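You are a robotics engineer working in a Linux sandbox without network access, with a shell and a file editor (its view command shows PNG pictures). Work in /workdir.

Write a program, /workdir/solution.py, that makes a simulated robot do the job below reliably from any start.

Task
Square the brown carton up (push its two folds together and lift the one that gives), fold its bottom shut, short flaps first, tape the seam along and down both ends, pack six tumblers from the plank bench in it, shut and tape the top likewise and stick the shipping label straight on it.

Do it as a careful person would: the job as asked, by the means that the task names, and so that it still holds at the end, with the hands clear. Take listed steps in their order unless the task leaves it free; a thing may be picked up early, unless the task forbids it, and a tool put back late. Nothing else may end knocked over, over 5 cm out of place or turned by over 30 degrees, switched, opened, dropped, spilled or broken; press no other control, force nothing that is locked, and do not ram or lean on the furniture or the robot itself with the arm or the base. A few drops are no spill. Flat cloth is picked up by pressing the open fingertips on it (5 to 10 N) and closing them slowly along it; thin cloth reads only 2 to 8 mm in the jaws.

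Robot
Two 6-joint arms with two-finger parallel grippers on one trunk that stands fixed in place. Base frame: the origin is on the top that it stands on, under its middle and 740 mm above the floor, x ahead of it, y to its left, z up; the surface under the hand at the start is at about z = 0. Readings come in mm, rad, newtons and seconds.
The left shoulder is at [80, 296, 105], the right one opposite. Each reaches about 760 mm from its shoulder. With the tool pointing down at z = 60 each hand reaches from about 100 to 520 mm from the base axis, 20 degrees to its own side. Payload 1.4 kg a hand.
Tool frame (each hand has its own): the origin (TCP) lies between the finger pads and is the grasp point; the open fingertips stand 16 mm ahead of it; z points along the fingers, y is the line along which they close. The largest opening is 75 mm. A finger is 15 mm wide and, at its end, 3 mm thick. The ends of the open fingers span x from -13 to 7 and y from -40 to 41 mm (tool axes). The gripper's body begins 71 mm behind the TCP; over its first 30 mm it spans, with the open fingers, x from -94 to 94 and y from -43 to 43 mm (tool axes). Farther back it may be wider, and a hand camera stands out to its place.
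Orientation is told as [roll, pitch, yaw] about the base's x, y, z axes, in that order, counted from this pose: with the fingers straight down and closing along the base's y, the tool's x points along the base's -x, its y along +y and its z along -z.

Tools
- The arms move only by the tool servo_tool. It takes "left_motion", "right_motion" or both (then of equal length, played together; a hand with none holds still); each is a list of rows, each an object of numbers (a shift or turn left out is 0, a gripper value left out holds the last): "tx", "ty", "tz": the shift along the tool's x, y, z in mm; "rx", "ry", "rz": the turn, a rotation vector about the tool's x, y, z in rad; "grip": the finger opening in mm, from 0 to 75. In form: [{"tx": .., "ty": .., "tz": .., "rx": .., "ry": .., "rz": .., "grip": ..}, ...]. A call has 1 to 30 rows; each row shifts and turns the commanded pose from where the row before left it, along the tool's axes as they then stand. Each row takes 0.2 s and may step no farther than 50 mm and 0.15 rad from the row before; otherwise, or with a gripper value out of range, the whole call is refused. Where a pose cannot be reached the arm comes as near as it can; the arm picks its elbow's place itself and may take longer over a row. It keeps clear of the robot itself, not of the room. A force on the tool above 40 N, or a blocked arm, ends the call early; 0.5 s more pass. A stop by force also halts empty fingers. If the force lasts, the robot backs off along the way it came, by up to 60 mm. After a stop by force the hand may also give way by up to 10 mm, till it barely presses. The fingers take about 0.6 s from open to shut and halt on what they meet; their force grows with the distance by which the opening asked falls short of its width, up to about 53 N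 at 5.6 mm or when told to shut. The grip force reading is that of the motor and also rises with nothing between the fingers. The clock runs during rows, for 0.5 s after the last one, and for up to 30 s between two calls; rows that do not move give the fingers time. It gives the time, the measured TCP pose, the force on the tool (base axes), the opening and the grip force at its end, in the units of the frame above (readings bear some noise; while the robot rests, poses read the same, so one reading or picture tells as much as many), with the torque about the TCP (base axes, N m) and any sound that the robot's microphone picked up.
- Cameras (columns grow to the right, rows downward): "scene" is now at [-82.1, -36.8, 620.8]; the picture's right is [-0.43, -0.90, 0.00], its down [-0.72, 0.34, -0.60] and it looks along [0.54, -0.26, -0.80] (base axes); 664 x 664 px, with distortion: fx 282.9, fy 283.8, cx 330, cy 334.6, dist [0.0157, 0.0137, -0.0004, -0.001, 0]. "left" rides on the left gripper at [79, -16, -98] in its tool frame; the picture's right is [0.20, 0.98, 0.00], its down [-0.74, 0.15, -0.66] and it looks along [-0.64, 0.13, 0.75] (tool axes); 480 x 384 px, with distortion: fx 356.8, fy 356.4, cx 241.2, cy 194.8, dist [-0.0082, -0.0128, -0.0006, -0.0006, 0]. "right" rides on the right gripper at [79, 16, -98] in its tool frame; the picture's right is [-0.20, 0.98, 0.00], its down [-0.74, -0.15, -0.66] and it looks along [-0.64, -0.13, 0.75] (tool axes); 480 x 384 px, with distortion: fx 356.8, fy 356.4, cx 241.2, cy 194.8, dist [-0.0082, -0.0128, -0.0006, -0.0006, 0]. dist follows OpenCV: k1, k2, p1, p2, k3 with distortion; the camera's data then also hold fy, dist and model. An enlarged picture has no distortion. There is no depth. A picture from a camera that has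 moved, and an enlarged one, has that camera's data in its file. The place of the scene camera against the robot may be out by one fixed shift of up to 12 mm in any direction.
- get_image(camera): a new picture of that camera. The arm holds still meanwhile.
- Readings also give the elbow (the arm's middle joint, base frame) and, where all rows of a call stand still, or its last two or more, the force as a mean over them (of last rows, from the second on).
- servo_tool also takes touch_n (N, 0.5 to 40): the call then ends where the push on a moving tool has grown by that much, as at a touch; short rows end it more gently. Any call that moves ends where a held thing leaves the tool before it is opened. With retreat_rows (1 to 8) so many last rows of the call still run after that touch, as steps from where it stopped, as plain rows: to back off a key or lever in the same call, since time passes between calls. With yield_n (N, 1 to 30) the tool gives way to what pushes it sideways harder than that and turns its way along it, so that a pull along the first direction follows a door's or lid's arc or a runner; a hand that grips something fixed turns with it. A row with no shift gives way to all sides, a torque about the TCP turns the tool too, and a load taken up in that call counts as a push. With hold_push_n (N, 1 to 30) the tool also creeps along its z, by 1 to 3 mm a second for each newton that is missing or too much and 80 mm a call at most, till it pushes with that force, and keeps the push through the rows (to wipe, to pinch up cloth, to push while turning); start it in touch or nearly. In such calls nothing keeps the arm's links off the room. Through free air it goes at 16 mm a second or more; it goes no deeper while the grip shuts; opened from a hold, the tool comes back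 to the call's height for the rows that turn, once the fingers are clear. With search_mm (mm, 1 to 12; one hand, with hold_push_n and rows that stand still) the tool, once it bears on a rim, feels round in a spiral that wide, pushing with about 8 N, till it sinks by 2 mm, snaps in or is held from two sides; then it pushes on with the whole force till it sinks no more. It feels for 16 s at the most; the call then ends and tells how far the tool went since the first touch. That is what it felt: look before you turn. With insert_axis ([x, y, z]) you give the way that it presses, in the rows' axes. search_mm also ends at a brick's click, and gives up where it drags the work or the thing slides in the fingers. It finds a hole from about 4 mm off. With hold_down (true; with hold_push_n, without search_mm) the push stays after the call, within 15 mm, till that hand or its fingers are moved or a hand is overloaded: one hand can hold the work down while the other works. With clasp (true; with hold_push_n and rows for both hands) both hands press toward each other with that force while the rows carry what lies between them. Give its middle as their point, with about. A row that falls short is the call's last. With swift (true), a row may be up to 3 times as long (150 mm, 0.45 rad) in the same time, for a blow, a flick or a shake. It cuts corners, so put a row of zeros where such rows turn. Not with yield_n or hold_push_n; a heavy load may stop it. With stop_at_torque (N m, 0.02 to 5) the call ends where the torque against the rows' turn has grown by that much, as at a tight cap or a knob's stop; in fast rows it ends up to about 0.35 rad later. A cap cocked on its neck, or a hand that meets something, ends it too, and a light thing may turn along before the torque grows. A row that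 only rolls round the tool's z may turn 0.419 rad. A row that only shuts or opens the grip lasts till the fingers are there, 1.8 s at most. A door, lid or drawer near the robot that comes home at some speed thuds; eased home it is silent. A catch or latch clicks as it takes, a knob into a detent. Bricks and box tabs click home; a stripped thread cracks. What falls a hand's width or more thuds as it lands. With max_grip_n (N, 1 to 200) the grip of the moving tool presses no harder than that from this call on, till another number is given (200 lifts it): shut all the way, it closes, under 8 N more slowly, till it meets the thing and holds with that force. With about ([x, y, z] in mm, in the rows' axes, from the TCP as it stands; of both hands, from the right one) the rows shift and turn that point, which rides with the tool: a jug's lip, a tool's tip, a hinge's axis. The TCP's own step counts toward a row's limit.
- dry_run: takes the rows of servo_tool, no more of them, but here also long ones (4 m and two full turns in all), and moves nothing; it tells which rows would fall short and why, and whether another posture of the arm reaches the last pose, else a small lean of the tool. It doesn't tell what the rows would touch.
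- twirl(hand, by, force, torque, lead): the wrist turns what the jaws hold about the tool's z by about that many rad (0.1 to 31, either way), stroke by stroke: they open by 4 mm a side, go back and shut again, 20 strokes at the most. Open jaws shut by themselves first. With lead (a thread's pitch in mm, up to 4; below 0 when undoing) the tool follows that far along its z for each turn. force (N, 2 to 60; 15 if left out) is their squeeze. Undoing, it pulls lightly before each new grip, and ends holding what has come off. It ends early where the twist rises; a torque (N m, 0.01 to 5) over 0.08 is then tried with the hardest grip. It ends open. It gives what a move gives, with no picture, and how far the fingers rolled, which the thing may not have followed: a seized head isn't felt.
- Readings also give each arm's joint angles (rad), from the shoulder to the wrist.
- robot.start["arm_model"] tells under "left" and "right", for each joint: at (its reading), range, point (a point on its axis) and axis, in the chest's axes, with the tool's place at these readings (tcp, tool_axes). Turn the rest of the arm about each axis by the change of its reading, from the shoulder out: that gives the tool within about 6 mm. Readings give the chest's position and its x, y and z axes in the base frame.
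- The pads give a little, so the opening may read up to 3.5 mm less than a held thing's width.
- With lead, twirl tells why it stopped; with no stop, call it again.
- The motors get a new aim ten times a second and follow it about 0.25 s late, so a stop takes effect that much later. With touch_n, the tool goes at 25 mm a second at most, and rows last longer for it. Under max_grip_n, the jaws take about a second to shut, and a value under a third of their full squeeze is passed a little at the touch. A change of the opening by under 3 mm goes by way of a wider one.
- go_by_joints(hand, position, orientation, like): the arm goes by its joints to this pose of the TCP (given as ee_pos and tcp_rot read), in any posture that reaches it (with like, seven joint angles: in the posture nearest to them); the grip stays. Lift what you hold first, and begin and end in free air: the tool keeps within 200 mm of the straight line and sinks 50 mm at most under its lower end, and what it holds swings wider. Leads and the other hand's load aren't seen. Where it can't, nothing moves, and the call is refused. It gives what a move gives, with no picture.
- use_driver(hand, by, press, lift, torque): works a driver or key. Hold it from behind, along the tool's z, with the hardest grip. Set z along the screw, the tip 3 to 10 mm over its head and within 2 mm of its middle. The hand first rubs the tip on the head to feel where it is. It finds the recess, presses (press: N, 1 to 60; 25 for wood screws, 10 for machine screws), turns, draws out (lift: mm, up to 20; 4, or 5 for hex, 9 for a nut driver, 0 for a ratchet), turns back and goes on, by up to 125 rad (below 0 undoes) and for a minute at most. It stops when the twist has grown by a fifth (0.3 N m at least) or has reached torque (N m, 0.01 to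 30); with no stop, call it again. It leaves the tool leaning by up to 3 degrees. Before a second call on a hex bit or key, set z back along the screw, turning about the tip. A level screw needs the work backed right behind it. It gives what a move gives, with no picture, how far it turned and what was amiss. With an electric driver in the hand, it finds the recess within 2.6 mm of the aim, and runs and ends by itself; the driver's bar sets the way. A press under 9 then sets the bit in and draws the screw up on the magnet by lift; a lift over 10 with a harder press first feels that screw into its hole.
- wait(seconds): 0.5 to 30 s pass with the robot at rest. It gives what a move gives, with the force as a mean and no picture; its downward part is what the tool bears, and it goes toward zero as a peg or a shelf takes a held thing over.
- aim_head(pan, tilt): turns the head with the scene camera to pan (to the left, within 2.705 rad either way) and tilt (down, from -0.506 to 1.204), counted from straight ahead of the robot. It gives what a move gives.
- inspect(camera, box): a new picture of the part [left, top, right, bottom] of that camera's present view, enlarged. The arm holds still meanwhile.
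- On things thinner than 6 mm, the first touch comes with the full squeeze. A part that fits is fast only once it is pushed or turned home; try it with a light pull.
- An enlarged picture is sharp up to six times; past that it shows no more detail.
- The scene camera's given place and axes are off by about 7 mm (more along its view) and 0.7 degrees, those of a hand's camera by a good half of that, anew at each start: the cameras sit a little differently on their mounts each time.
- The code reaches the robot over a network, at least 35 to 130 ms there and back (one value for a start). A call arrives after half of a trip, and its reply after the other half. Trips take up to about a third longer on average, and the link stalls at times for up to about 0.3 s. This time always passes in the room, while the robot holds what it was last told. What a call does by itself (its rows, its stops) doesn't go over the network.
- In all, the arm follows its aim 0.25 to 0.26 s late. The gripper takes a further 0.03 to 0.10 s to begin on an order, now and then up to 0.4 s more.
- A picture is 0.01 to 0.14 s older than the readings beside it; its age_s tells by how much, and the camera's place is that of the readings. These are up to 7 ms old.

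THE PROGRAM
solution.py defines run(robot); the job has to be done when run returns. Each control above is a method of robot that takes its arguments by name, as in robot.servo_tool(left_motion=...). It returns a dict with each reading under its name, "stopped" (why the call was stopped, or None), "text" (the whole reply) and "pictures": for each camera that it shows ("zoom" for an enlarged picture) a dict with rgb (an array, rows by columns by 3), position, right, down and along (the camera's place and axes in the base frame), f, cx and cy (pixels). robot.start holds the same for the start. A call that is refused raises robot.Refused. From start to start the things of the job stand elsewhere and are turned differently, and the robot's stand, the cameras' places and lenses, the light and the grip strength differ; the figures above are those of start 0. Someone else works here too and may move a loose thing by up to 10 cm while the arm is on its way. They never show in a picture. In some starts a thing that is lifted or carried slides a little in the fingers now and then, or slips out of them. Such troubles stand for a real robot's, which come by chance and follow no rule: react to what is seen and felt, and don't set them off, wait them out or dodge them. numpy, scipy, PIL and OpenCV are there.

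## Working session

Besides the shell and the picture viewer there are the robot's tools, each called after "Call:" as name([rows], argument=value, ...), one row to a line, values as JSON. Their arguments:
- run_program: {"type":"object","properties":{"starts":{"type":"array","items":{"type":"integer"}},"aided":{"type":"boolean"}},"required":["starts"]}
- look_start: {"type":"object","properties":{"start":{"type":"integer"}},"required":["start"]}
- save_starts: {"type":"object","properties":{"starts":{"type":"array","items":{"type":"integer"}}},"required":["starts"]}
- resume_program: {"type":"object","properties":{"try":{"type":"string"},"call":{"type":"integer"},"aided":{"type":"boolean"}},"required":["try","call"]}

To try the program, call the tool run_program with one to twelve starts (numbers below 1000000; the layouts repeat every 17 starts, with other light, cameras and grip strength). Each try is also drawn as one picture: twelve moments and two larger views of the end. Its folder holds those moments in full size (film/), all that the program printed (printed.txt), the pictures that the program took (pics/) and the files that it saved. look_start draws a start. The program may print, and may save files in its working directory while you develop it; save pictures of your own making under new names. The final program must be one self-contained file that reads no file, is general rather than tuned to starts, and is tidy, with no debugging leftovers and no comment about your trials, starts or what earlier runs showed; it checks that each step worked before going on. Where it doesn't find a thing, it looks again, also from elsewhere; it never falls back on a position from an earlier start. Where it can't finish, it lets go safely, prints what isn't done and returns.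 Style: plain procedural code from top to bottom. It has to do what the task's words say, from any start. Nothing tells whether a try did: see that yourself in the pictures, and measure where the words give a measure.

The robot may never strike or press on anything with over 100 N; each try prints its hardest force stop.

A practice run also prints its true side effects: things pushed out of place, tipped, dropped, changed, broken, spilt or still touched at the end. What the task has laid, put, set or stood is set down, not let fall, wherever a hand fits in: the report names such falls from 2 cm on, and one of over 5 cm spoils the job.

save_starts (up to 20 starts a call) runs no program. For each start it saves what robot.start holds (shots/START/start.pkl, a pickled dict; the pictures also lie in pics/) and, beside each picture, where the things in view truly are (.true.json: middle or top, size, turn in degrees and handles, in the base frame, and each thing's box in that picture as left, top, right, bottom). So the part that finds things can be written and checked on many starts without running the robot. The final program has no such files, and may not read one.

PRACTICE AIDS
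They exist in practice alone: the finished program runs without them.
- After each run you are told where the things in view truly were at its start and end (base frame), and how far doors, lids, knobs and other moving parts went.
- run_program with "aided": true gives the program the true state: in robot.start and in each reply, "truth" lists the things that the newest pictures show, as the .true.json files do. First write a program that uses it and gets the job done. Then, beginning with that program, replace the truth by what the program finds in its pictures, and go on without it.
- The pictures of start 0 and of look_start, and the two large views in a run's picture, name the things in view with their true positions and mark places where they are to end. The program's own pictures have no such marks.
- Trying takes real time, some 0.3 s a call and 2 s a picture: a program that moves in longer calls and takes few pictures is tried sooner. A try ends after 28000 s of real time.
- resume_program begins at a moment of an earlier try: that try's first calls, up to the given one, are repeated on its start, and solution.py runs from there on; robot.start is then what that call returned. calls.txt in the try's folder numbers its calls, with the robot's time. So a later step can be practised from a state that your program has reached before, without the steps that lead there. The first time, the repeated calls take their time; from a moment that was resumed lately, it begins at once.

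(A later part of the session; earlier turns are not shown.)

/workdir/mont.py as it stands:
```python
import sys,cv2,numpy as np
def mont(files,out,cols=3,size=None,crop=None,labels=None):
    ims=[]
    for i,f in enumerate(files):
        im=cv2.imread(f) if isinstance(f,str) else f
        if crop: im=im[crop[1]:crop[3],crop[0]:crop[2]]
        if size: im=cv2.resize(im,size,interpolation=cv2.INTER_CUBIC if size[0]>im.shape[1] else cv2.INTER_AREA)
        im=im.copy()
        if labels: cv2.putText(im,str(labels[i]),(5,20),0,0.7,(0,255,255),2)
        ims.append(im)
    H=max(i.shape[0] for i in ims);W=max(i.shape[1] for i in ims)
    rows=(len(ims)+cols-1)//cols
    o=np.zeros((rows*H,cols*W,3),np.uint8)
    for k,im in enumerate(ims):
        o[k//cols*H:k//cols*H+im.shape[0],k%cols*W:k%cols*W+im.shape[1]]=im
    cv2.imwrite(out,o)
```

View /workdir/runs/105_start170/film.png

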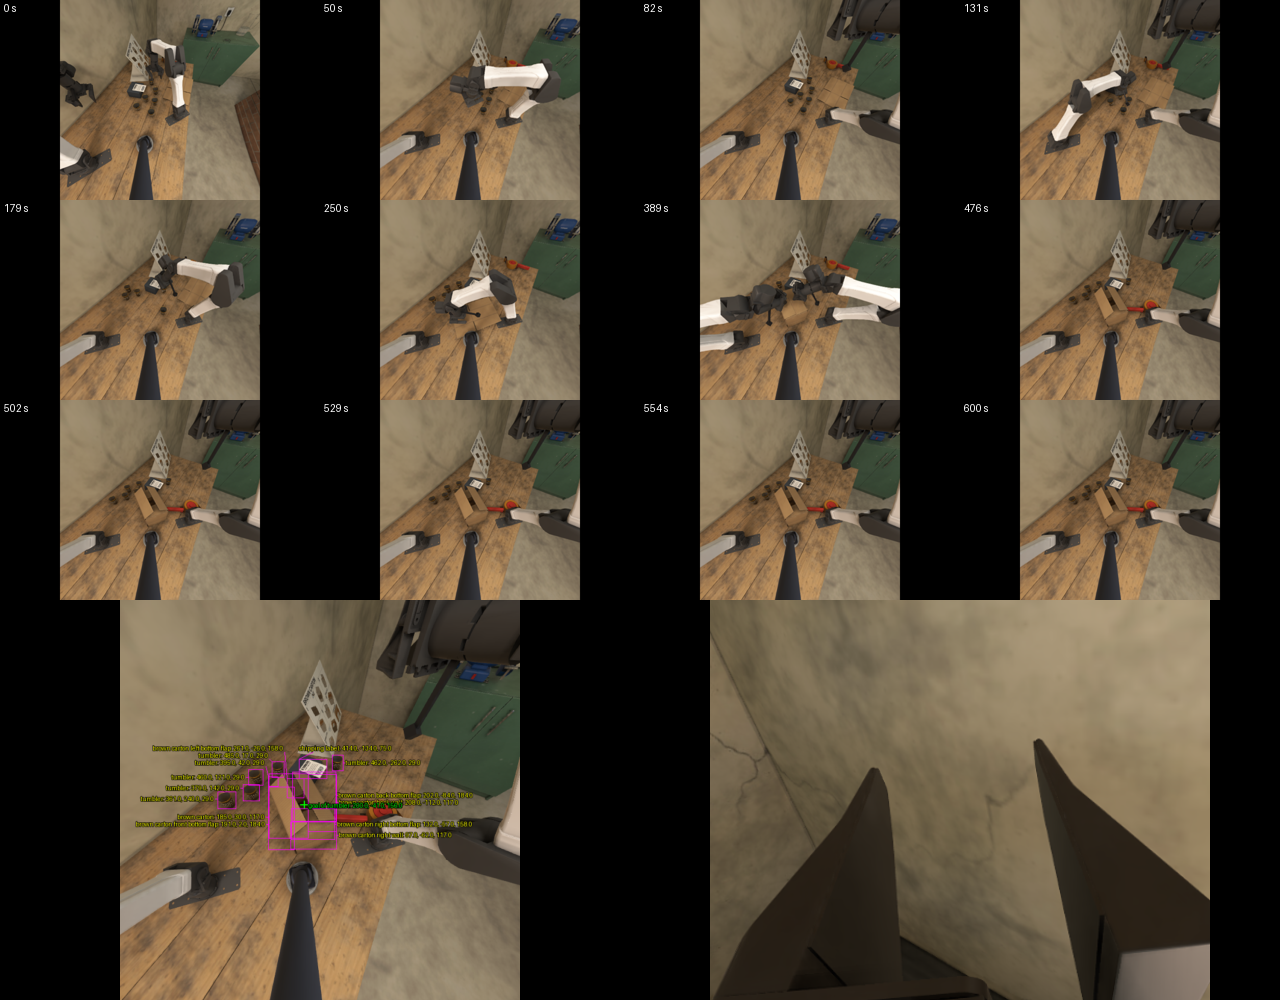

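View /workdir/runs/105_start175/film.png

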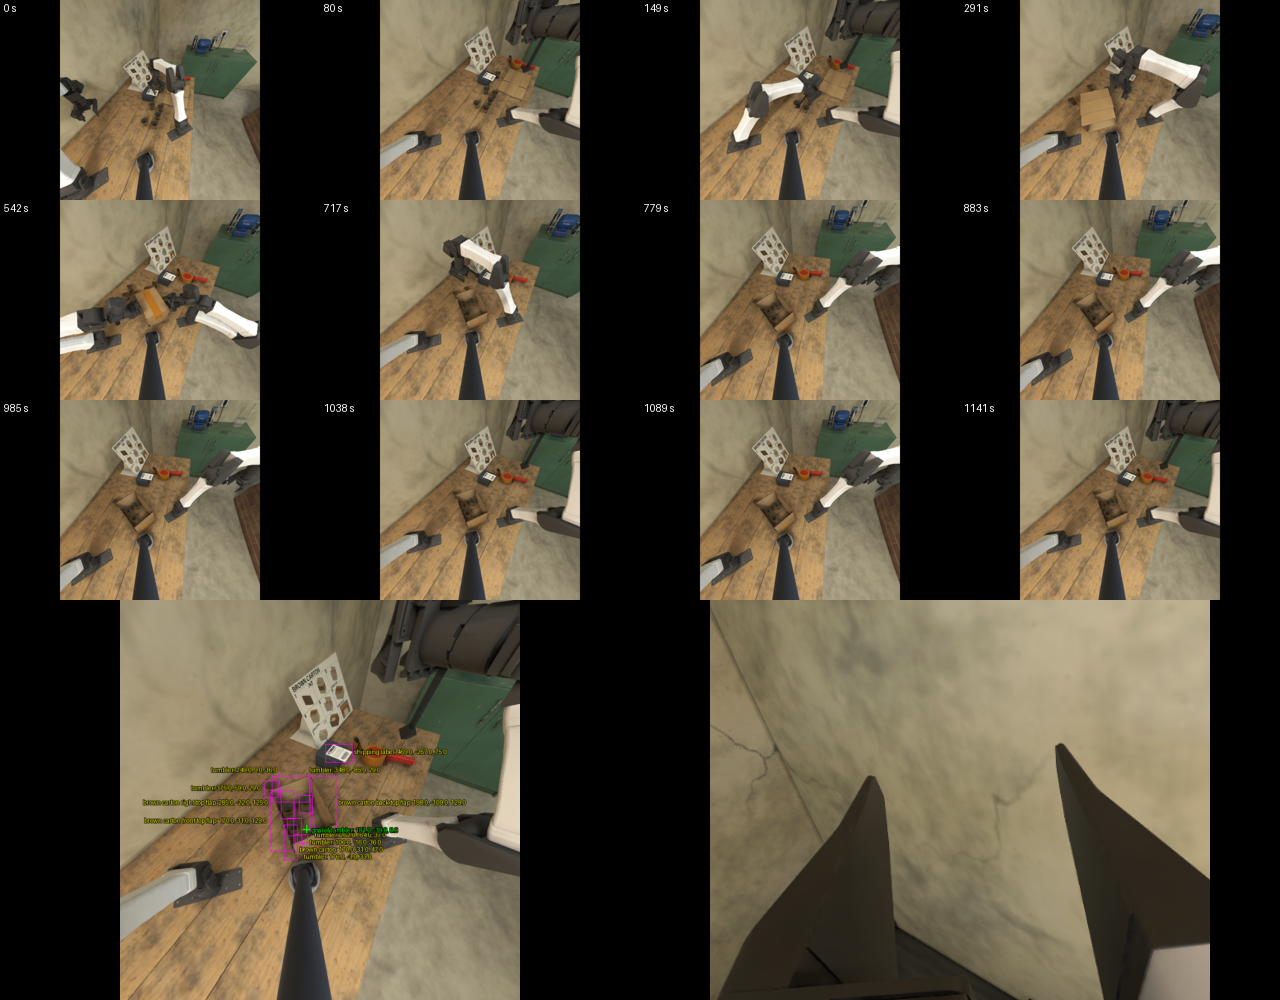

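```bash
cd /workdir && sed -n 1,83p src/f_look.py; sed -n 120,219p src/f_look.py; ls runs/105_start175/pics | grep png | awk -F_ '$1>425 && $1<520' | tr '\n' ' '
```

```text
# ---------------------------------------------------------------- keeping track of the things

def note_carton(frame, shape, skew=0):
    points = carton_panels(**shape)[0].reshape(-1, 3)
    STATE['carton'], STATE['shape'], STATE['skew'] = frame, shape, skew
    STATE['solids']['carton'] = solid(frame, *zip(points.min(0) * [1, 1, 0] - 1, points.max(0) + 1))


def note_label(label):
    STATE['label'] = label
    STATE['solids']['feeder'] = solid(label, (-26, 92), (-60, 60), (-75, 0))
    STATE['solids']['label'] = solid(label, (-50, -26), (-38, 38), (-75, 2))


def note_gun(gun):
    STATE['gun'] = gun
    STATE['solids']['gun'] = solid(gun, (40, 243), (-46, 81), (-29, 29))
    STATE['solids']['handle'] = solid(gun, (-64, 40), (-11, 11), (-29, 16))


def note_tumbler(name, spot):
    STATE['tumblers'][name] = vec(*spot[:2], 0)
    STATE['solids'][name] = solid(pose((*spot[:2], 0)), (-23, 23), (-23, 23), (0, GLASS_HEIGHT))


def note_fallen(name, frame):
    STATE['fallen'][name] = frame
    STATE['solids'][name] = solid(frame, (-23, 23), (-23, 23), (0, GLASS_HEIGHT))


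def forget_tumbler(name):
    for kind in ('tumblers', 'fallen', 'solids'):
        STATE[kind].pop(name, None)


def missed_by(spot):
    """The hand, once for each time that one has reached for a tumbler at that spot in vain."""
    return [hand for hand, there in STATE['misses'] if np.hypot(*(there - spot)[:2]) < 12]


def turn_head(by):
    if by != STATE.get('head turn', 0):
        STATE['robot'].aim_head(pan=HEAD[0] + by, tilt=HEAD[1])
        STATE['head turn'] = by
    STATE['overview'] = look('scene')
    return STATE['overview']


def search(what, find):
    """Tries find on an overview of the bench; if need be again with the right arm swung aside and the head turned."""
    park('left', 'right')
    for posture, head in ((PARKED, 0), (AWAY, 0), (AWAY, -0.3), (PARKED, 0.4)):
        if np.abs(true_joints('right', aim('right')) - posture).max() > 0.05:
            travel(right=true_pose('right', posture))
        found = find(turn_head(head))
        if found is not None:
            break
    if head:
        turn_head(0)
    park('right')
    if found is None:
        raise Trouble('%s not found' % what)
    return found


def fixtures_in(view):
    (wall_score, wall), (leaflet_score, leaflet) = find_wall(view), find_leaflet(view)
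    return (wall, leaflet) if wall_score > 0.3 and leaflet_score > 0.2 else None


def label_near(guess):
    view = look_at(corners(guess, (-90, 90), (-80, 80), (0,)))
    label, size = fit_label(view, guess)
    return label if np.abs(size - (100, 76)).max() < 5 else None


def label_in(view):
    labels = (label_near(guess) for score, guess in label_guesses(view) if score > 1.5)
    return next((label for label in labels if label is not None), None)


def tumblers_on_bench(view):
    """The poses of the tumblers that are not packed yet, looked for till all of them are beyond doubt. Fallen ones are
    looked for only where one is missed."""
    known = [spot for spot in STATE['tumblers'].values() if not missed_by(spot)]
    count, flat, found = 6 - len(STATE['packed']), STATE['shape'] is FLAT, []
    taken = [STATE['solids'][name] for name in ('feeder', 'leaflet', *GUN_PARTS) + ('carton',) * (not flat)]
    for close, (x0, x1, y0, y1) in bench_closeups(view, np.mean([vec(280, -50, 0)] + 9 * known, 0)):
        fallen = fallen_in(close, vec(x0 + x1, y0 + y1) / 2, 140) if STATE.get('one is lost') else []
        standing = [(score, pose((*spot, 0))) for score, spot in tumblers_in(close, (x0, x1, y0, y1))]
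        for score, frame in fallen + standing:
            rim = on_level(close, project(close, apply(frame, GLASS_HEIGHT * Z)), GLASS_HEIGHT)[0]
            middle = apply(frame, GLASS_HEIGHT / 2 * Z)
            foot, sight = vec(*middle[:2], 5), close['T'][:3, 3] - middle
            if (x0 < middle[0] < x1 and y0 < middle[1] < y1 and all(np.linalg.norm(rim - other) > 30 for _, other, _ in found)
                    and min(solid_distance(foot, box) for box in taken) > 6):
                lift = FLAT_TOP * (flat and solid_distance(foot, STATE['solids']['carton']) < 0)
                score += any(np.hypot(*(middle - spot)[:2]) < 10 for spot in known)
                found.append((score, rim, shifted(frame, lift * sight / sight[2])))
        if sum(score > CLEAR_RIM for score, _, _ in found) >= count:
            break
    looked_for_fallen, STATE['one is lost'] = STATE.get('one is lost'), sum(score > 0.45 for score, _, _ in found) < count
    if len(found) < count or (STATE['one is lost'] and not looked_for_fallen):
        return None
    return [frame for _, _, frame in sorted(found, key=lambda find: -find[0])[:count]]


def see_tumblers():
    frames = search('tumblers', tumblers_on_bench)
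    for name in [*STATE['tumblers'], *STATE['fallen']]:
        forget_tumbler(name)
    for k, frame in enumerate(frames):
        if frame[2, 2] > 0.5:
            note_tumbler('tumbler %d' % k, frame[:3, 3])
        else:
            note_fallen('tumbler %d' % k, frame)
    print('tumblers', [T[:2, 3].round().tolist() for T in frames], list(STATE['fallen']))  # DEV


def see_gun():
    note_gun(search('tape gun', gun_in))


def see_label():
    note_label(search('label', label_in))


def carton_view(frame, shape, margin):
    points = carton_panels(**shape)[0].reshape(-1, 3)
    return look_at(corners(frame, *zip(points.min(0) - [margin, margin, 0], points.max(0) + [margin, margin, 0])))


def see_carton(*expected):
    """Finds the carton in one of the expected (frame, shape) pairs, at first near them and then farther off, and gives
    its shape. Without any, it is expected as last noted."""
    expected = expected or [(STATE['carton'], STATE['shape'])]
    for margin, shifts, needed in ((50, (0,), 0.7), (140, (-100, -50, 0, 50, 100), 0.62)):
        view = carton_view(*expected[0], margin)
        fits = [(*fit_carton(view, shape, shifted(frame, (dx, dy, 0)), 32, 0.24), shape)
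                for frame, shape in expected for dx in shifts for dy in shifts]
        frame, support, shape = max(fits, key=lambda fit: fit[1])
        frame, support, skew = fit_skewed(view, shape, frame)
        if support <= needed and len(shifts) > 1 and 'upper' in shape and 'taped' not in shape:
            frame, support = fit_carton(view, flap_angles(view, shape | {'skew': skew}, frame, (2, 3, 0, 1)), frame, 8, 0)
        DEV_CARTON(frame, [round(f[1], 2) for f in fits[:4]] + [support, skew])  # DEV
        if support > needed:
            note_carton(frame, shape, skew)
            STATE['carton view'] = view
            return shape
        park(*(h for h in SIDE if h not in STATE['holding']))
    raise Trouble('the carton is not to be seen in the shape that it should have')


def see_flaps(*flaps):
    """The angles of these upper flaps in the last picture of the carton."""
    shape = {'upper': (0, 0, 0, 0), 'skew': STATE['skew']} | STATE['shape']
    upper = flap_angles(STATE['carton view'], shape, STATE['carton'], flaps)['upper']
    print('flaps', upper)  # DEV
    return [upper[k] for k in flaps]


def confirm_carton():
    """With the hands beside it, makes sure that the carton still stands where it did."""
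    frame, shape = STATE['carton'], STATE['shape'] | {'skew': STATE['skew']}
    view = carton_view(frame, shape, 20)
    seen, support = fit_carton(view, shape, frame, 14, 0)
    unmoved = edge_support(view, in_sight(view, frame, *carton_panels(**shape)))
    print('confirm', round(unmoved, 2), round(support, 2), round(apart(seen, frame)[0]))  # DEV
    if max(support, unmoved) < 0.45 or (apart(seen, frame)[0] > 9 and support > unmoved + 0.05):
        raise Trouble('the carton has been moved')


def survey():
    wall, leaflet = search('wall and leaflet', fixtures_in)
    STATE['solids']['wall'] = solid(wall, (0, 200), (-2000, 2000), (-100, 1500))
    STATE['solids']['leaflet'] = solid(leaflet @ pose(R=ry(np.pi / 6)), (0, 170), (-210, 210), (0, 306))
    STATE['wood'] = free_wood(STATE['overview'])
    see_label()
    note_carton(search('carton', flat_carton_in), FLAT)
    see_gun()
    STATE['homes'] = {'label': STATE['label'], 'gun': STATE['gun']}
428_right.png 438_zoom.png 439_scene.png 440_zoom.png 441_scene.png 442_zoom.png 443_zoom.png 446_right.png 447_right.png 452_zoom.png 453_scene.png 454_zoom.png 455_scene.png 456_zoom.png 457_zoom.png 458_zoom.png 459_zoom.png 460_zoom.png 461_zoom.png 462_zoom.png 463_zoom.png 464_zoom.png 465_zoom.png 466_zoom.png 467_zoom.png 469_left.png 472_left.png 475_scene.png 476_zoom.png 477_zoom.png 478_zoom.png 479_zoom.png 480_zoom.png 481_zoom.png 482_zoom.png 483_zoom.png 484_zoom.png 485_zoom.png 486_zoom.png 487_zoom.png 489_left.png 492_left.png 495_scene.png 496_zoom.png 497_zoom.png 498_zoom.png 499_zoom.png 500_zoom.png 501_zoom.png 502_zoom.png 503_zoom.png 504_zoom.png 505_zoom.png 506_zoom.png 507_zoom.png 509_left.png 512_left.png 516_scene.png 517_zoom.png 518_zoom.png 519_zoom.png 
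```

```bash
cd /workdir && cat > psheet.py <<'E'
# usage: psheet.py run a,b,c cols size   (pictures of the run's pics folder)
import sys,glob,cv2
from mont import mont
d='/workdir/runs/'+sys.argv[1]; cols=int(sys.argv[3]); sz=int(sys.argv[4]); ims=[]; L=sys.argv[2].split(',')
for n in L:
    im=cv2.imread(glob.glob(f'{d}/pics/{int(n):03d}_*.png')[0]); k=sz/max(im.shape[:2]); ims.append(cv2.resize(im,None,fx=k,fy=k,interpolation=cv2.INTER_AREA if k<1 else cv2.INTER_CUBIC))
mont(ims,'/workdir/v/a.png',cols,labels=L)
E
python3 psheet.py 105_start175 428,442,443,446,447,456,469,472 4 420; cat runs/105_start175/pics/469_left.json; sed -n 1,146p src/e_see.py; cat src/e_see2.py
```

```text
{"position": [360.6, 317.5, 255.1], "right": [0.9313, 0.3572, 0.0725], "down": [0.1807, -0.6251, 0.7594], "along": [0.3165, -0.6941, -0.6466], "f": 356.8, "cx": 241.2, "cy": 194.8, "fy": 356.4, "dist": [-0.0082, -0.0128, -0.0006, -0.0006, 0], "model": "radial", "age_s": 0.032}

# ---------------------------------------------------------------- finding things

GLASS_RADIUS, GLASS_HEIGHT, CLEAR_RIM = 24.5, 58.0, 0.55
LABEL_HEIGHT, FLAT_TOP = 75.0, 11.0


def tones(view):
    """Lightness, warmth (1 on the bench, near 0 on what is grey) and redness beyond the bench's, for each pixel."""
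    if 'tones' not in view:
        r, g, b = np.log(cv2.GaussianBlur(view['rgb'].astype(np.float32), (0, 0), 0.7) + 10).transpose(2, 0, 1)
        warmth, redness = STATE['bench hue'][view['name']]
        view['tones'] = np.dstack([(r + g + b) / 3, 1 + (r - b - warmth) / 0.58, r - g - redness]).astype(np.float32)
    return view['tones']


def bench_hue(views):
    """The bench's own tint in one camera."""
    grid = level_grid(60, 400, -250, 250, 8)
    r, g, b = np.log(np.vstack([values[inside] for values, inside in (sample(view, grid) for view in views)]) + 10.0).T
    wood = r - b > np.quantile(r - b, 0.3)
    return float(np.median((r - b)[wood])), float(np.median((r - g)[wood]))


def seen_from_above(view, area, cell, z):
    """A grid on a level plane over the area (x0, x1, y0, y1), the picture's three tones on it, and what it shows of it."""
    grid = level_grid(*area, cell, z)
    values, inside = sample(view, grid, tones(view))
    return grid, *np.ascontiguousarray(values.transpose(2, 0, 1)), inside


def patch(x0, x1, y0, y1, cell=2.0):
    return level_grid(x0, x1, y0, y1, cell).reshape(-1, 3)


def disc(inner, outer, centre=(0, 0, 0)):
    points = patch(-outer, outer, -outer, outer, 1.0)
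    radii = np.linalg.norm(points, axis=1)
    return points[(radii >= inner) & (radii <= outer)] + centre


def mean_under(image, points, cell, yaw=0.0):
    """For each place of a top view, the image's mean under these points when they are turned by yaw and laid there."""
    at = np.rint(-(points @ rz(yaw).T)[:, :2] / cell).astype(int)
    half = np.abs(at).max()
    kernel = np.zeros((2 * half + 1, 2 * half + 1), np.float32)
    np.add.at(kernel, (at[:, 0] + half, at[:, 1] + half), 1 / len(points))
    return cv2.filter2D(image.astype(np.float32), -1, kernel, borderType=cv2.BORDER_CONSTANT)


def peaks(score, count, apart_cells):
    score, found = score.copy(), []
    for _ in range(count):
        row, column = np.unravel_index(score.argmax(), score.shape)
        found.append((row, column))
        cv2.circle(score, (int(column), int(row)), int(apart_cells), -9, -1)
    return found


def match_shape(grid, parts, step, count):
    """The likeliest poses of a flat shape, with their scores. Its parts are pairs of a top view and points on it."""
    cell, yaws = grid[0, 0, 0] - grid[1, 0, 0], np.radians(np.arange(-180, 180, step))
    scores = np.array([sum(mean_under(image, points, cell, yaw) for image, points in parts) for yaw in yaws])
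    best, turn = scores.max(0), yaws[scores.argmax(0)]
    return [(best[at], pose(grid[at], rz(turn[at]))) for at in peaks(best, count, 40 / cell)]


def corners(frame, *spans):
    return apply(frame, list(itertools.product(*spans)))


def tumblers_in(view, area, rim=GLASS_HEIGHT, hidden=3):
    """Gold rims round a grey inside: how clear each is, and its place. So many twelfths of a rim may be hidden."""
    x0, x1, y0, y1 = area
    grid, light, warmth, _, inside = seen_from_above(view, (x0 - 30, x1 + 30, y0 - 30, y1 + 30), 1.0, rim)
    gold = np.where(inside, np.minimum(warmth, 1.3) + 0.5 * light, 0)
    ring, within = disc(22, 24), disc(15, 19)
    contrast = np.sort([mean_under(gold, ring[ring @ rz(a)[:, 0] > 22], 1) - mean_under(gold, within[
        within @ rz(a)[:, 0] > 0.96 * np.linalg.norm(within, axis=1)], 1) for a in np.arange(12) * np.pi / 6], axis=0)
    score = np.minimum(contrast[hidden:hidden + 4], 1).mean(0) * (mean_under((warmth < 0.85) & inside, disc(0, 18), 1) > 0.5)
    score *= cv2.dilate(mean_under(cv2.dilate(np.uint8(inside & (warmth > 1.3)), np.ones((3, 3))), ring, 1), np.ones((7, 7))) > 0.08
    found = []
    for at in peaks(score, 6, 35):
        if score[at] > 0.36:
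            near = np.maximum(score - 0.8 * score[at], 0) * (np.linalg.norm(grid - grid[at], axis=2) < 5)
            found.append((score[at], np.tensordot(near, grid[..., :2], 2) / near.sum()))
    return found


def tumbler_outline(count):
    """Points on the edge of a tumbler's foot, then on its rim."""
    return np.vstack([ring_of(17.5, 0 * Z, count), ring_of(GLASS_RADIUS, GLASS_HEIGHT * Z, count)])


def tumbler_shapes(view, middle, span, turns, count=1):
    """The best poses near a place for a tumbler that is turned in one of these ways, and how well each explains what is
    dark and what is gold in the picture."""
    (x, y), sight = middle[:2], unit(view['T'][:3, 3] - middle)
    grid, light, warmth, _, inside = seen_from_above(view, (x - span - 50, x + span + 50, y - span - 50, y + span + 50), 2.0, middle[2])
    dark = inside & ((warmth < 0.7) | (light < np.median(light) - 0.55))
    gold, around, scores = cv2.dilate(np.uint8(inside & (warmth > 1.35)), np.ones((2, 2))), patch(-64, 64, -64, 64, 3), []
    for R in turns:
        points = (tumbler_outline(24) - GLASS_HEIGHT / 2 * Z) @ R.T
        flat = points - np.outer(points[:, 2], sight / sight[2])
        sides = ConvexHull(flat[:, :2]).equations
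        out = (around[:, :2] @ sides[:, :2].T + sides[:, 2]).max(1)
        rim = flat[24:][(points[24:] - points[24:].mean(0)) @ sight > 0] - 2 * (R[:, 2] - R[2, 2] * sight / sight[2])
        scores.append(mean_under(dark, around[out < -3], 2) - mean_under(dark, around[(out > 2) & (out < 8)], 2)
                      + 0.5 * mean_under(gold, rim, 2))
    scores = np.array(scores)[:, 25:-25, 25:-25]
    best = [(at, turns[scores.argmax(0)[at]]) for at in peaks(scores.max(0), count, 20)]
    return [(scores.max(0)[at], pose(grid[25:, 25:][at] - GLASS_HEIGHT / 2 * R[:, 2], R)) for at, R in best]


def fallen_in(view, spot, span):
    """Tumblers that lie on their sides near a spot: how clear each is, on the scale of the rims, and its pose, with the
    origin in the foot and z toward the rim."""
    turns, found = [rz(yaw) @ ry(1.48) for yaw in np.radians(np.arange(0, 360, 5))], []
    for score, frame in tumbler_shapes(view, vec(*spot[:2], 21), span, turns[::3], 1 + span // 30):
        if score > 0.75:
            score, frame = tumbler_shapes(view, apply(frame, GLASS_HEIGHT / 2 * Z), 12, turns)[0]
            standing = tumbler_shapes(view, vec(*apply(frame, GLASS_HEIGHT / 2 * Z)[:2], GLASS_HEIGHT / 2), 24, [np.eye(3)])[0][0]
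            print('fallen', apply(frame, 29 * Z).round(), np.degrees(np.arctan2(frame[1, 2], frame[0, 2])).round(), round(score, 2), round(standing, 2))  # DEV
            found += [(CLEAR_RIM + min(0, score - 1), frame)] * bool(score > max(0.88, standing + 0.05))
    return found


# ---------------------------------------------------------------- fitting edges

def pieces_of(lines, length=20.0):
    """Straight lines cut into short pieces: an array of their end points."""
    pieces = []
    for a, b in np.asarray(lines, float):
        cuts = np.linspace(a, b, 1 + max(1, round(np.linalg.norm(b - a) / length)))
        pieces += zip(cuts, cuts[1:])
    return np.array(pieces)


def loop(points):
    return list(zip(points, np.roll(points, -1, 0)))


def rectangle(x0, x1, y0, y1, z):
    return np.array([(x0, y0, z), (x1, y0, z), (x1, y1, z), (x0, y1, z)], float)



# ---------------------------------------------------------------- seeing the carton

def carton_panels(height, lie=np.eye(3), lower=(0, 0), upper=(0, 0, 0, 0), skew=0, taped=False):
    """The corners of the carton's walls and flaps over its place on the bench, and its edges. The body's middle is that
    high; flap angles are in degrees, the short flaps' first; the short walls are out of square by skew."""
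    if not height:
        return rectangle(-170, 170, -115, 115, FLAT_TOP)[None], FLAT_EDGES
    panels, edges = [], []
    for k, (normal, half, width, hinge) in enumerate(((X, 103, 70, 43), (-X, 103, 70, 43), (Y, 73, 101, 47), (-Y, 73, 101, 47))):
        along = np.cross(Z, normal)
        panels.append([half * normal + a * width * along + b * hinge * Z for a, b in ((1, 1), (1, -1), (-1, -1), (-1, 1))])
        edges += loop(panels[-1])[::2] * (k > 1)
        for s, angle in ((-1, lower[k // 2]), (1, upper[k])):
            fold = np.radians(angle)
            base, out = half * normal + s * hinge * Z, 70 * (s * np.cos(fold) * Z - np.sin(fold) * normal)
            panels.append([base + a * (width - 3) * along + b * out for a, b in ((1, 0), (1, 1), (-1, 1), (-1, 0))])
            edges += loop(panels[-1])[:4 if angle > 20 else 3]
    pieces = pieces_of(edges, 24)
    under_tape = taped & (np.abs(pieces.mean(1)[:, 1]) < 24) & (pieces.mean(1)[:, 2] > 40)
    lay = pose(height * Z, lie @ np.column_stack([X, rz(np.radians(skew)) @ Y, Z]))
    return apply(lay, panels), apply(lay, pieces[~under_tape])


def in_sight(view, frame, panels, pieces):
    """Those pieces of a thing that none of its panels hides."""
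    middles = pieces.mean(1)
    rays = apply(inverse(frame), view['T'][:3, 3]) - middles
    rays /= np.linalg.norm(rays, axis=1, keepdims=True)
    seen = np.ones(len(pieces), bool)
    for panel in panels:
        a, b = panel[1] - panel[0], panel[3] - panel[0]
        normal = unit(np.cross(a, b))
        depth = (panel[0] - middles) @ normal
        reach = depth / (rays @ normal + 1e-9)
        shares = (middles + reach[:, None] * rays - panel[0]) @ np.column_stack([a / (a @ a), b / (b @ b)])
        seen &= ~((reach > 0) & (np.abs(depth) > 2.5) & (np.abs(shares - 0.5) < 0.52).all(1))
    return apply(frame, pieces[seen])


def fit_carton(view, shape, frame, reach=25, turn=0.16):
    """The place of the carton in that shape near the frame, and how well it fits."""
    model = carton_panels(**shape)
    return fit_edges(view, lambda T: in_sight(view, T, *model), frame, reach, turn)


def fit_skewed(view, shape, frame):
    """Refines a fit by letting the short walls stand out of square. Gives the place, how well it fits, and the skew."""
    skews = (0,) if shape is FLAT else (0, 2.5, -2.5, 5, -5) + (8, -8) * ('taped' not in shape and 'lower' not in shape)
    return max(((*fit_carton(view, shape | {'skew': skew}, frame @ place(0, 0, -skew / 3), 8, 0), skew) for skew in skews),
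               key=lambda fit: fit[1] - abs(fit[2]) / 200)


def flap_angles(view, shape, frame, flaps):
    """The shape with these of its upper flaps folded as far as the picture shows. A flap that doesn't show stands up."""
    for k in flaps:
        def support(angle):
            upper = [angle if j == k else other for j, other in enumerate(shape['upper'])]
            panels = carton_panels(**shape | {'upper': upper})[0]
            flap = panels[3 * k + 2]
            pieces = in_sight(view, frame, panels, np.vstack([pieces_of(loop(flap)[:3], 12), pieces_of([flap[1:3]], 12)]))
            eye, a, b = view['T'][:3, 3], *apply(frame, flap[[0, 3]])
            pieces = pieces[np.abs((pieces.mean(1) - eye) @ unit(np.cross(a - eye, b - eye))) > 7]
            profiles = edge_profiles(view, pieces, 5, 0.8, True)[0] if len(pieces) else np.zeros((1, 21))
            return profiles[:, 4:17].max(1).sum() / max(len(pieces), 18), upper

        best, upper = max(map(support, range(-10, 104, 3)))
        print('flap', k, upper[k], round(best, 2))  # DEV
        shape = shape | {'upper': [0 if j == k and best < 0.3 else angle for j, angle in enumerate(upper)]}
    return shape


FLAT = {'height': 0}
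TUBE = {'height': 74, 'lie': rx(np.pi / 2)}
STANDING = {'height': 117}
HALF_FOLDED = STANDING | {'upper': (90, 90, 0, 0)}
BOTTOM_FOLDED = STANDING | {'upper': (90, 90, 52, 52)}
SEALED = {'upper': (90, 90, 90, 90), 'taped': True}
BOTTOM_TAPED = STANDING | SEALED
ON_END = {'height': 104, 'lie': ry(np.pi / 2)} | SEALED
UPRIGHT = {'height': 49, 'lower': (90, 90)}
TOP_CREASED = UPRIGHT | {'upper': (66, 66, 0, 0)}
TOP_FOLDED = UPRIGHT | {'upper': (87, 87, 52, 52)}
TOP_TAPED = UPRIGHT | SEALED
```

View /workdir/v/a.png

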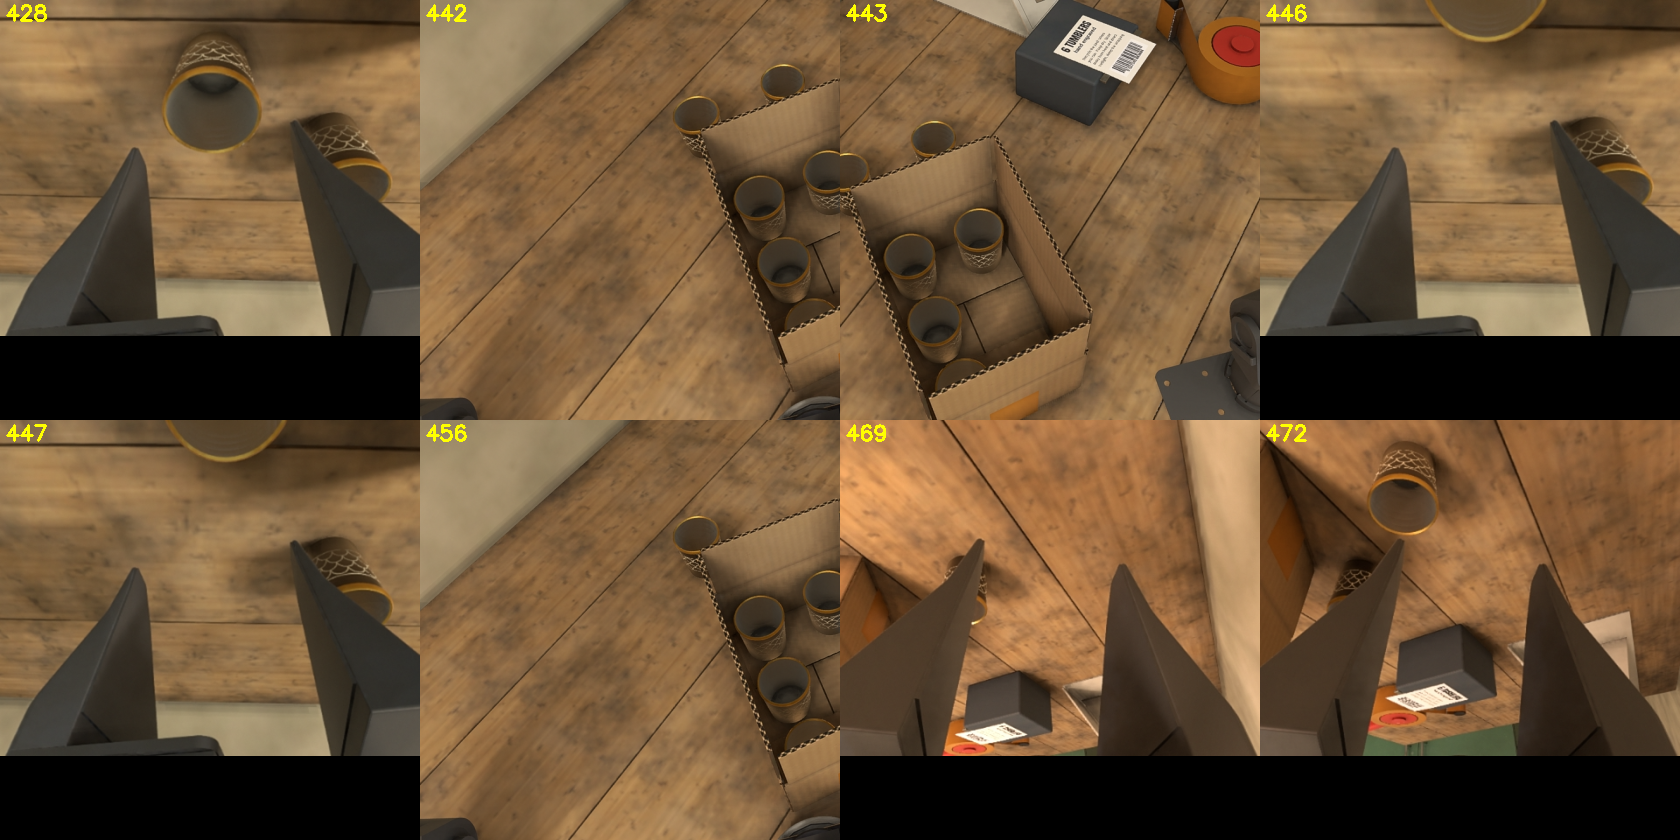

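```bash
cd /workdir && cat devlib.py | head -60; cat src/c_cam.py; ls -d runs/10[0-3]_start* | awk -Ft '{print $NF" "$NF%17}' | sort -k2n | tr '\n' ';'; python3 psheet.py 105_start170 413,415,417 3 520
```

```text
import glob,pickle,sys
exec(''.join(open(f).read() for f in sorted(glob.glob('/workdir/src/*.py'))))
np.set_printoptions(precision=2,suppress=True,linewidth=220)
from mont import mont
def rundir(r): return sorted(glob.glob(f'/workdir/runs/{r}*'))[-1]
def loadview(run,n):
    d=rundir(run); v=pickle.load(open(f'{d}/views/{n:03d}.pkl','rb'))
    v['rgb']=cv2.imread(f'{d}/views/{n:03d}.png')[...,::-1].copy(); return v
def viewlist(run): return sorted(int(f.split('/')[-1][:-4]) for f in glob.glob(rundir(run)+'/views/*.pkl'))
def down(yaw=0, tilt=0, az=None):
    az = yaw if az is None else az
    return rz(az) @ ry(-tilt) @ rz(yaw - az) @ TOOL_DOWN
def logs(run):
    out=[]
    with open(rundir(run)+'/log.pkl','rb') as f:
        while True:
            try: out.append(pickle.load(f))
            except EOFError: return out
rad=np.radians
def blank(): STATE.update(sag=np.zeros(6), load={h:(0,None) for h in SIDE}, offset={h:np.zeros(6) for h in SIDE}, shift={h:np.zeros(3) for h in SIDE},held={h:np.zeros((0,3)) for h in SIDE},solids={})
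def dense(hand,g):
    P=hand_points(hand,g); ex=[]
    for s in (1,-1):
        prof=[(16,2,-4),(0,4.5,-19),(-15,7,-35),(-28,12,-48),(-42,18,-62),(-50,22,-77),(-58,27,-92),(-70,27,-92)]
        ex+=[(x,s*min(g/2+th,56),z) for z,th,x0 in prof for x in np.linspace(x0,7,6)]
        ex+=[(x,s*43,z) for z in (-75,-95) for x in np.linspace(-92,5,6)]
    return np.vstack([P,ex])
def forces(run,mark='end',lo=0,hi=9999,point=TIP):
    st,_=pickle.load(open(rundir(run)+'/mark_%s.pkl'%mark,'rb')); STATE.update(st)
    for n,cmd,r in logs(run):
        if not lo<=n<=hi: continue
        out=[]
        for h in SIDE:
            qc=ik(h,cmd[h])[0]; q=ik(h,read_pose(h,r))[0]; tau=(qc-q)*STIFFNESS
            J=jacobian(h,q,point)[:3]*1e-3; w=1/np.array([1,1,1,.15,.15,.15])
            F=np.linalg.lstsq(J.T*w[:,None],tau*w,rcond=None)[0]
            out.append('%s tip %s F %s'%(h[0],apply(to_true(h,read_pose(h,r)),point).round(),F.round(1)))
        print(n,' | '.join(out))
import json
def layout(n):
    out={}
    for f in glob.glob(f'/workdir/shots/{n}/pics/*.true.json'):
        d=json.load(open(f)); d=d if isinstance(d,list) else d.get('things',d)
        for t in d:
            p=t.get('centre') or t.get('top') or t.get('middle')
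            out[(t['name'],tuple(p))]=t
    return list(out.values())
def named(L,name): return [t for t in L if t['name']==name]
SURVEY=[0,1,2,3,4,6,7,9,10,12,14,16]
def sv(n,call): return loadview('059_start%d'%n if n!=1 else '059_start1/../059_start1',call)
def rundir(r):
    return r if r.startswith('/') else '/workdir/runs/'+r if os.path.isdir('/workdir/runs/'+r) else sorted(glob.glob(f'/workdir/runs/{r}*'))[-1]
import os
def state(run,mark='end'): STATE.update(pickle.load(open(rundir(run)+'/mark_%s.pkl'%mark,'rb'))[0])
def all_truth(run):
    out={}
    for c in viewlist(run):
        v=pickle.load(open(f'{rundir(run)}/views/{c:03d}.pkl','rb'))
        for t in v['truth'] or []: out[(t['name'],tuple(t.get('centre') or t.get('top') or t.get('middle')))]=t
    return list(out.values())


# ---------------------------------------------------------------- cameras

def camera_from(picture):
    """A picture with its camera's pose as told by the robot."""
    return {'rgb': picture['rgb'], 'dist': np.array(picture.get('dist', np.zeros(5)), float),
            'K': np.array([[picture['f'], 0, picture['cx']], [0, picture.get('fy', picture['f']), picture['cy']], [0, 0, 1]]),
            'T': pose(picture['position'], Rotation.from_matrix(
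                np.column_stack([picture['right'], picture['down'], picture['along']])).as_matrix())}


def look(name, box=None):
    """A new picture (enlarged if a box is given) with the calibrated pose of its camera."""
    if box is None:
        reading = STATE['robot'].get_image(camera=name)
    else:
        reading = STATE['robot'].inspect(camera=name, box=[float(b) for b in box])
    view = camera_from(reading['pictures'][name if box is None else 'zoom']) | {'name': name}
    if name == 'scene':
        view['T'] = view['T'] @ STATE['scene_fix']
    else:
        view['in_tool'] = inverse(read_pose(name)) @ view['T'] @ STATE['mount'][name]
        view['T'] = where(name) @ view['in_tool']
    STATE['truth'] = reading.get('truth')  # DEV
    DEV_VIEW(name, view)  # DEV
    return view


def project(view, points):
    c = apply(inverse(view['T']), points)
    x, y = c[..., 0] / np.maximum(c[..., 2], 1e-3), c[..., 1] / np.maximum(c[..., 2], 1e-3)
    k1, k2, p1, p2, k3 = view['dist']
    if view['dist'].any():
        x, y = np.clip(x, -3, 3), np.clip(y, -3, 3)
        r2 = np.minimum(x * x + y * y, 3.5)
        g = 1 + r2 * (k1 + r2 * (k2 + r2 * k3))
        x, y = x * g + 2 * p1 * x * y + p2 * (r2 + 2 * x * x), y * g + p1 * (r2 + 2 * y * y) + 2 * p2 * x * y
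    K = view['K']
    return np.stack([K[0, 0] * x + K[0, 2], K[1, 1] * y + K[1, 2]], -1)


def camera_rays(view, pixels):
    flat = cv2.undistortPoints(np.asarray(pixels, float).reshape(-1, 1, 2), view['K'], view['dist']).reshape(-1, 2)
    return np.column_stack([flat, np.ones(len(flat))])


def hit_level(T, rays, z=0.0):
    d = rays @ T[:3, :3].T
    return T[:3, 3] + d * ((z - T[2, 3]) / np.minimum(d[:, 2], -1e-6))[:, None]


def on_level(view, pixels, z=0.0):
    return hit_level(view['T'], camera_rays(view, pixels), z)


def sample(view, points, image=None):
    """The picture's values at points in space, and whether they lie in it."""
    image = view['rgb'] if image is None else image
    uv = project(view, points).astype(np.float32)
    inside = (uv >= 0).all(-1) & (uv[..., 0] <= image.shape[1] - 1) & (uv[..., 1] <= image.shape[0] - 1)
    return cv2.remap(image, uv[..., 0], uv[..., 1], cv2.INTER_LINEAR, borderMode=cv2.BORDER_REPLICATE), inside


def level_grid(x0, x1, y0, y1, cell, z=0.0):
    """Points of a level plane, laid out as seen from above with x up and y to the left."""
    xs, ys = np.meshgrid(np.arange(x1, x0, -cell), np.arange(y1, y0, -cell), indexing='ij')
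    return np.stack([xs, ys, np.full(xs.shape, float(z))], -1)


def look_at(points, margin=12, least=110):
    """An enlarged scene picture that holds these points."""
    whole = STATE['overview']
    uv = project(whole, points).reshape(-1, 2)
    size = whole['rgb'].shape[0]
    side = min(size, max(least, np.ptp(uv, axis=0).max() + 2 * margin))
    corner = np.clip((uv.min(0) + uv.max(0) - side) / 2, 0, size - side)
    return look('scene', [*corner, *(corner + side)])


def bench_features(view, grid):
    """Features of the bench's grain: their places on the bench and their descriptors."""
    image, inside = sample(view, grid)
    grey = np.log(cv2.cvtColor(image, cv2.COLOR_RGB2GRAY).astype(np.float32) + 10)
    grey = cv2.GaussianBlur(grey, (0, 0), 1.2) - cv2.GaussianBlur(grey, (0, 0), 15)
    soft = cv2.GaussianBlur(image, (0, 0), 3).astype(np.float32)
    brown = soft[..., 0] > 1.3 * soft[..., 2] + 5
    mask = cv2.erode((inside & brown).astype(np.uint8), np.ones((13, 13), np.uint8))
    keys, descriptors = cv2.SIFT_create(contrastThreshold=0.02).detectAndCompute(
        np.clip(128 + 500 * grey, 0, 255).astype(np.uint8), mask)
    if descriptors is None:
        return np.zeros((0, 3)), np.zeros((0, 128), np.float32)
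    at = np.array([k.pt for k in keys])
    return grid[0, 0] + at[:, 1:] * (grid[1, 0] - grid[0, 0]) + at[:, :1] * (grid[0, 1] - grid[0, 0]), descriptors


def match_features(a, b, within):
    """Pairs of bench points from two feature sets that agree on one plane."""
    if min(len(a[0]), len(b[0])) < 10:
        return None
    near = np.zeros((len(a[0]), len(b[0])), np.uint8)
    for i, place in enumerate(a[0]):
        near[i] = np.abs(b[0][:, :2] - place[:2]).max(1) < within
    pairs = np.array([(m[0].queryIdx, m[0].trainIdx) for m in cv2.BFMatcher().knnMatch(a[1], b[1], 2, near)
                      if m and m[0].distance < (0.75 * m[1].distance if len(m) == 2 else 260)])
    if len(pairs) < 20:
        return None
    pa, pb = a[0][pairs[:, 0]], b[0][pairs[:, 1]]
    good = cv2.findHomography(pa[:, :2], pb[:, :2], cv2.RANSAC, 2.0)[1].ravel() > 0
    return (pa[good], pb[good]) if good.sum() >= 20 else None
136 0;153 0;1 1;120 1;154 1;121 2;138 2;155 2;122 3;139 3;156 3;123 4;140 4;157 4;124 5;125 6;125 6;159 6;126 7;126 7;160 7;128 9;128 9;162 9;129 10;146 10;163 10;131 12;131 12;131 12;148 12;165 12;133 14;150 14;167 14;152 16;169 16;
```

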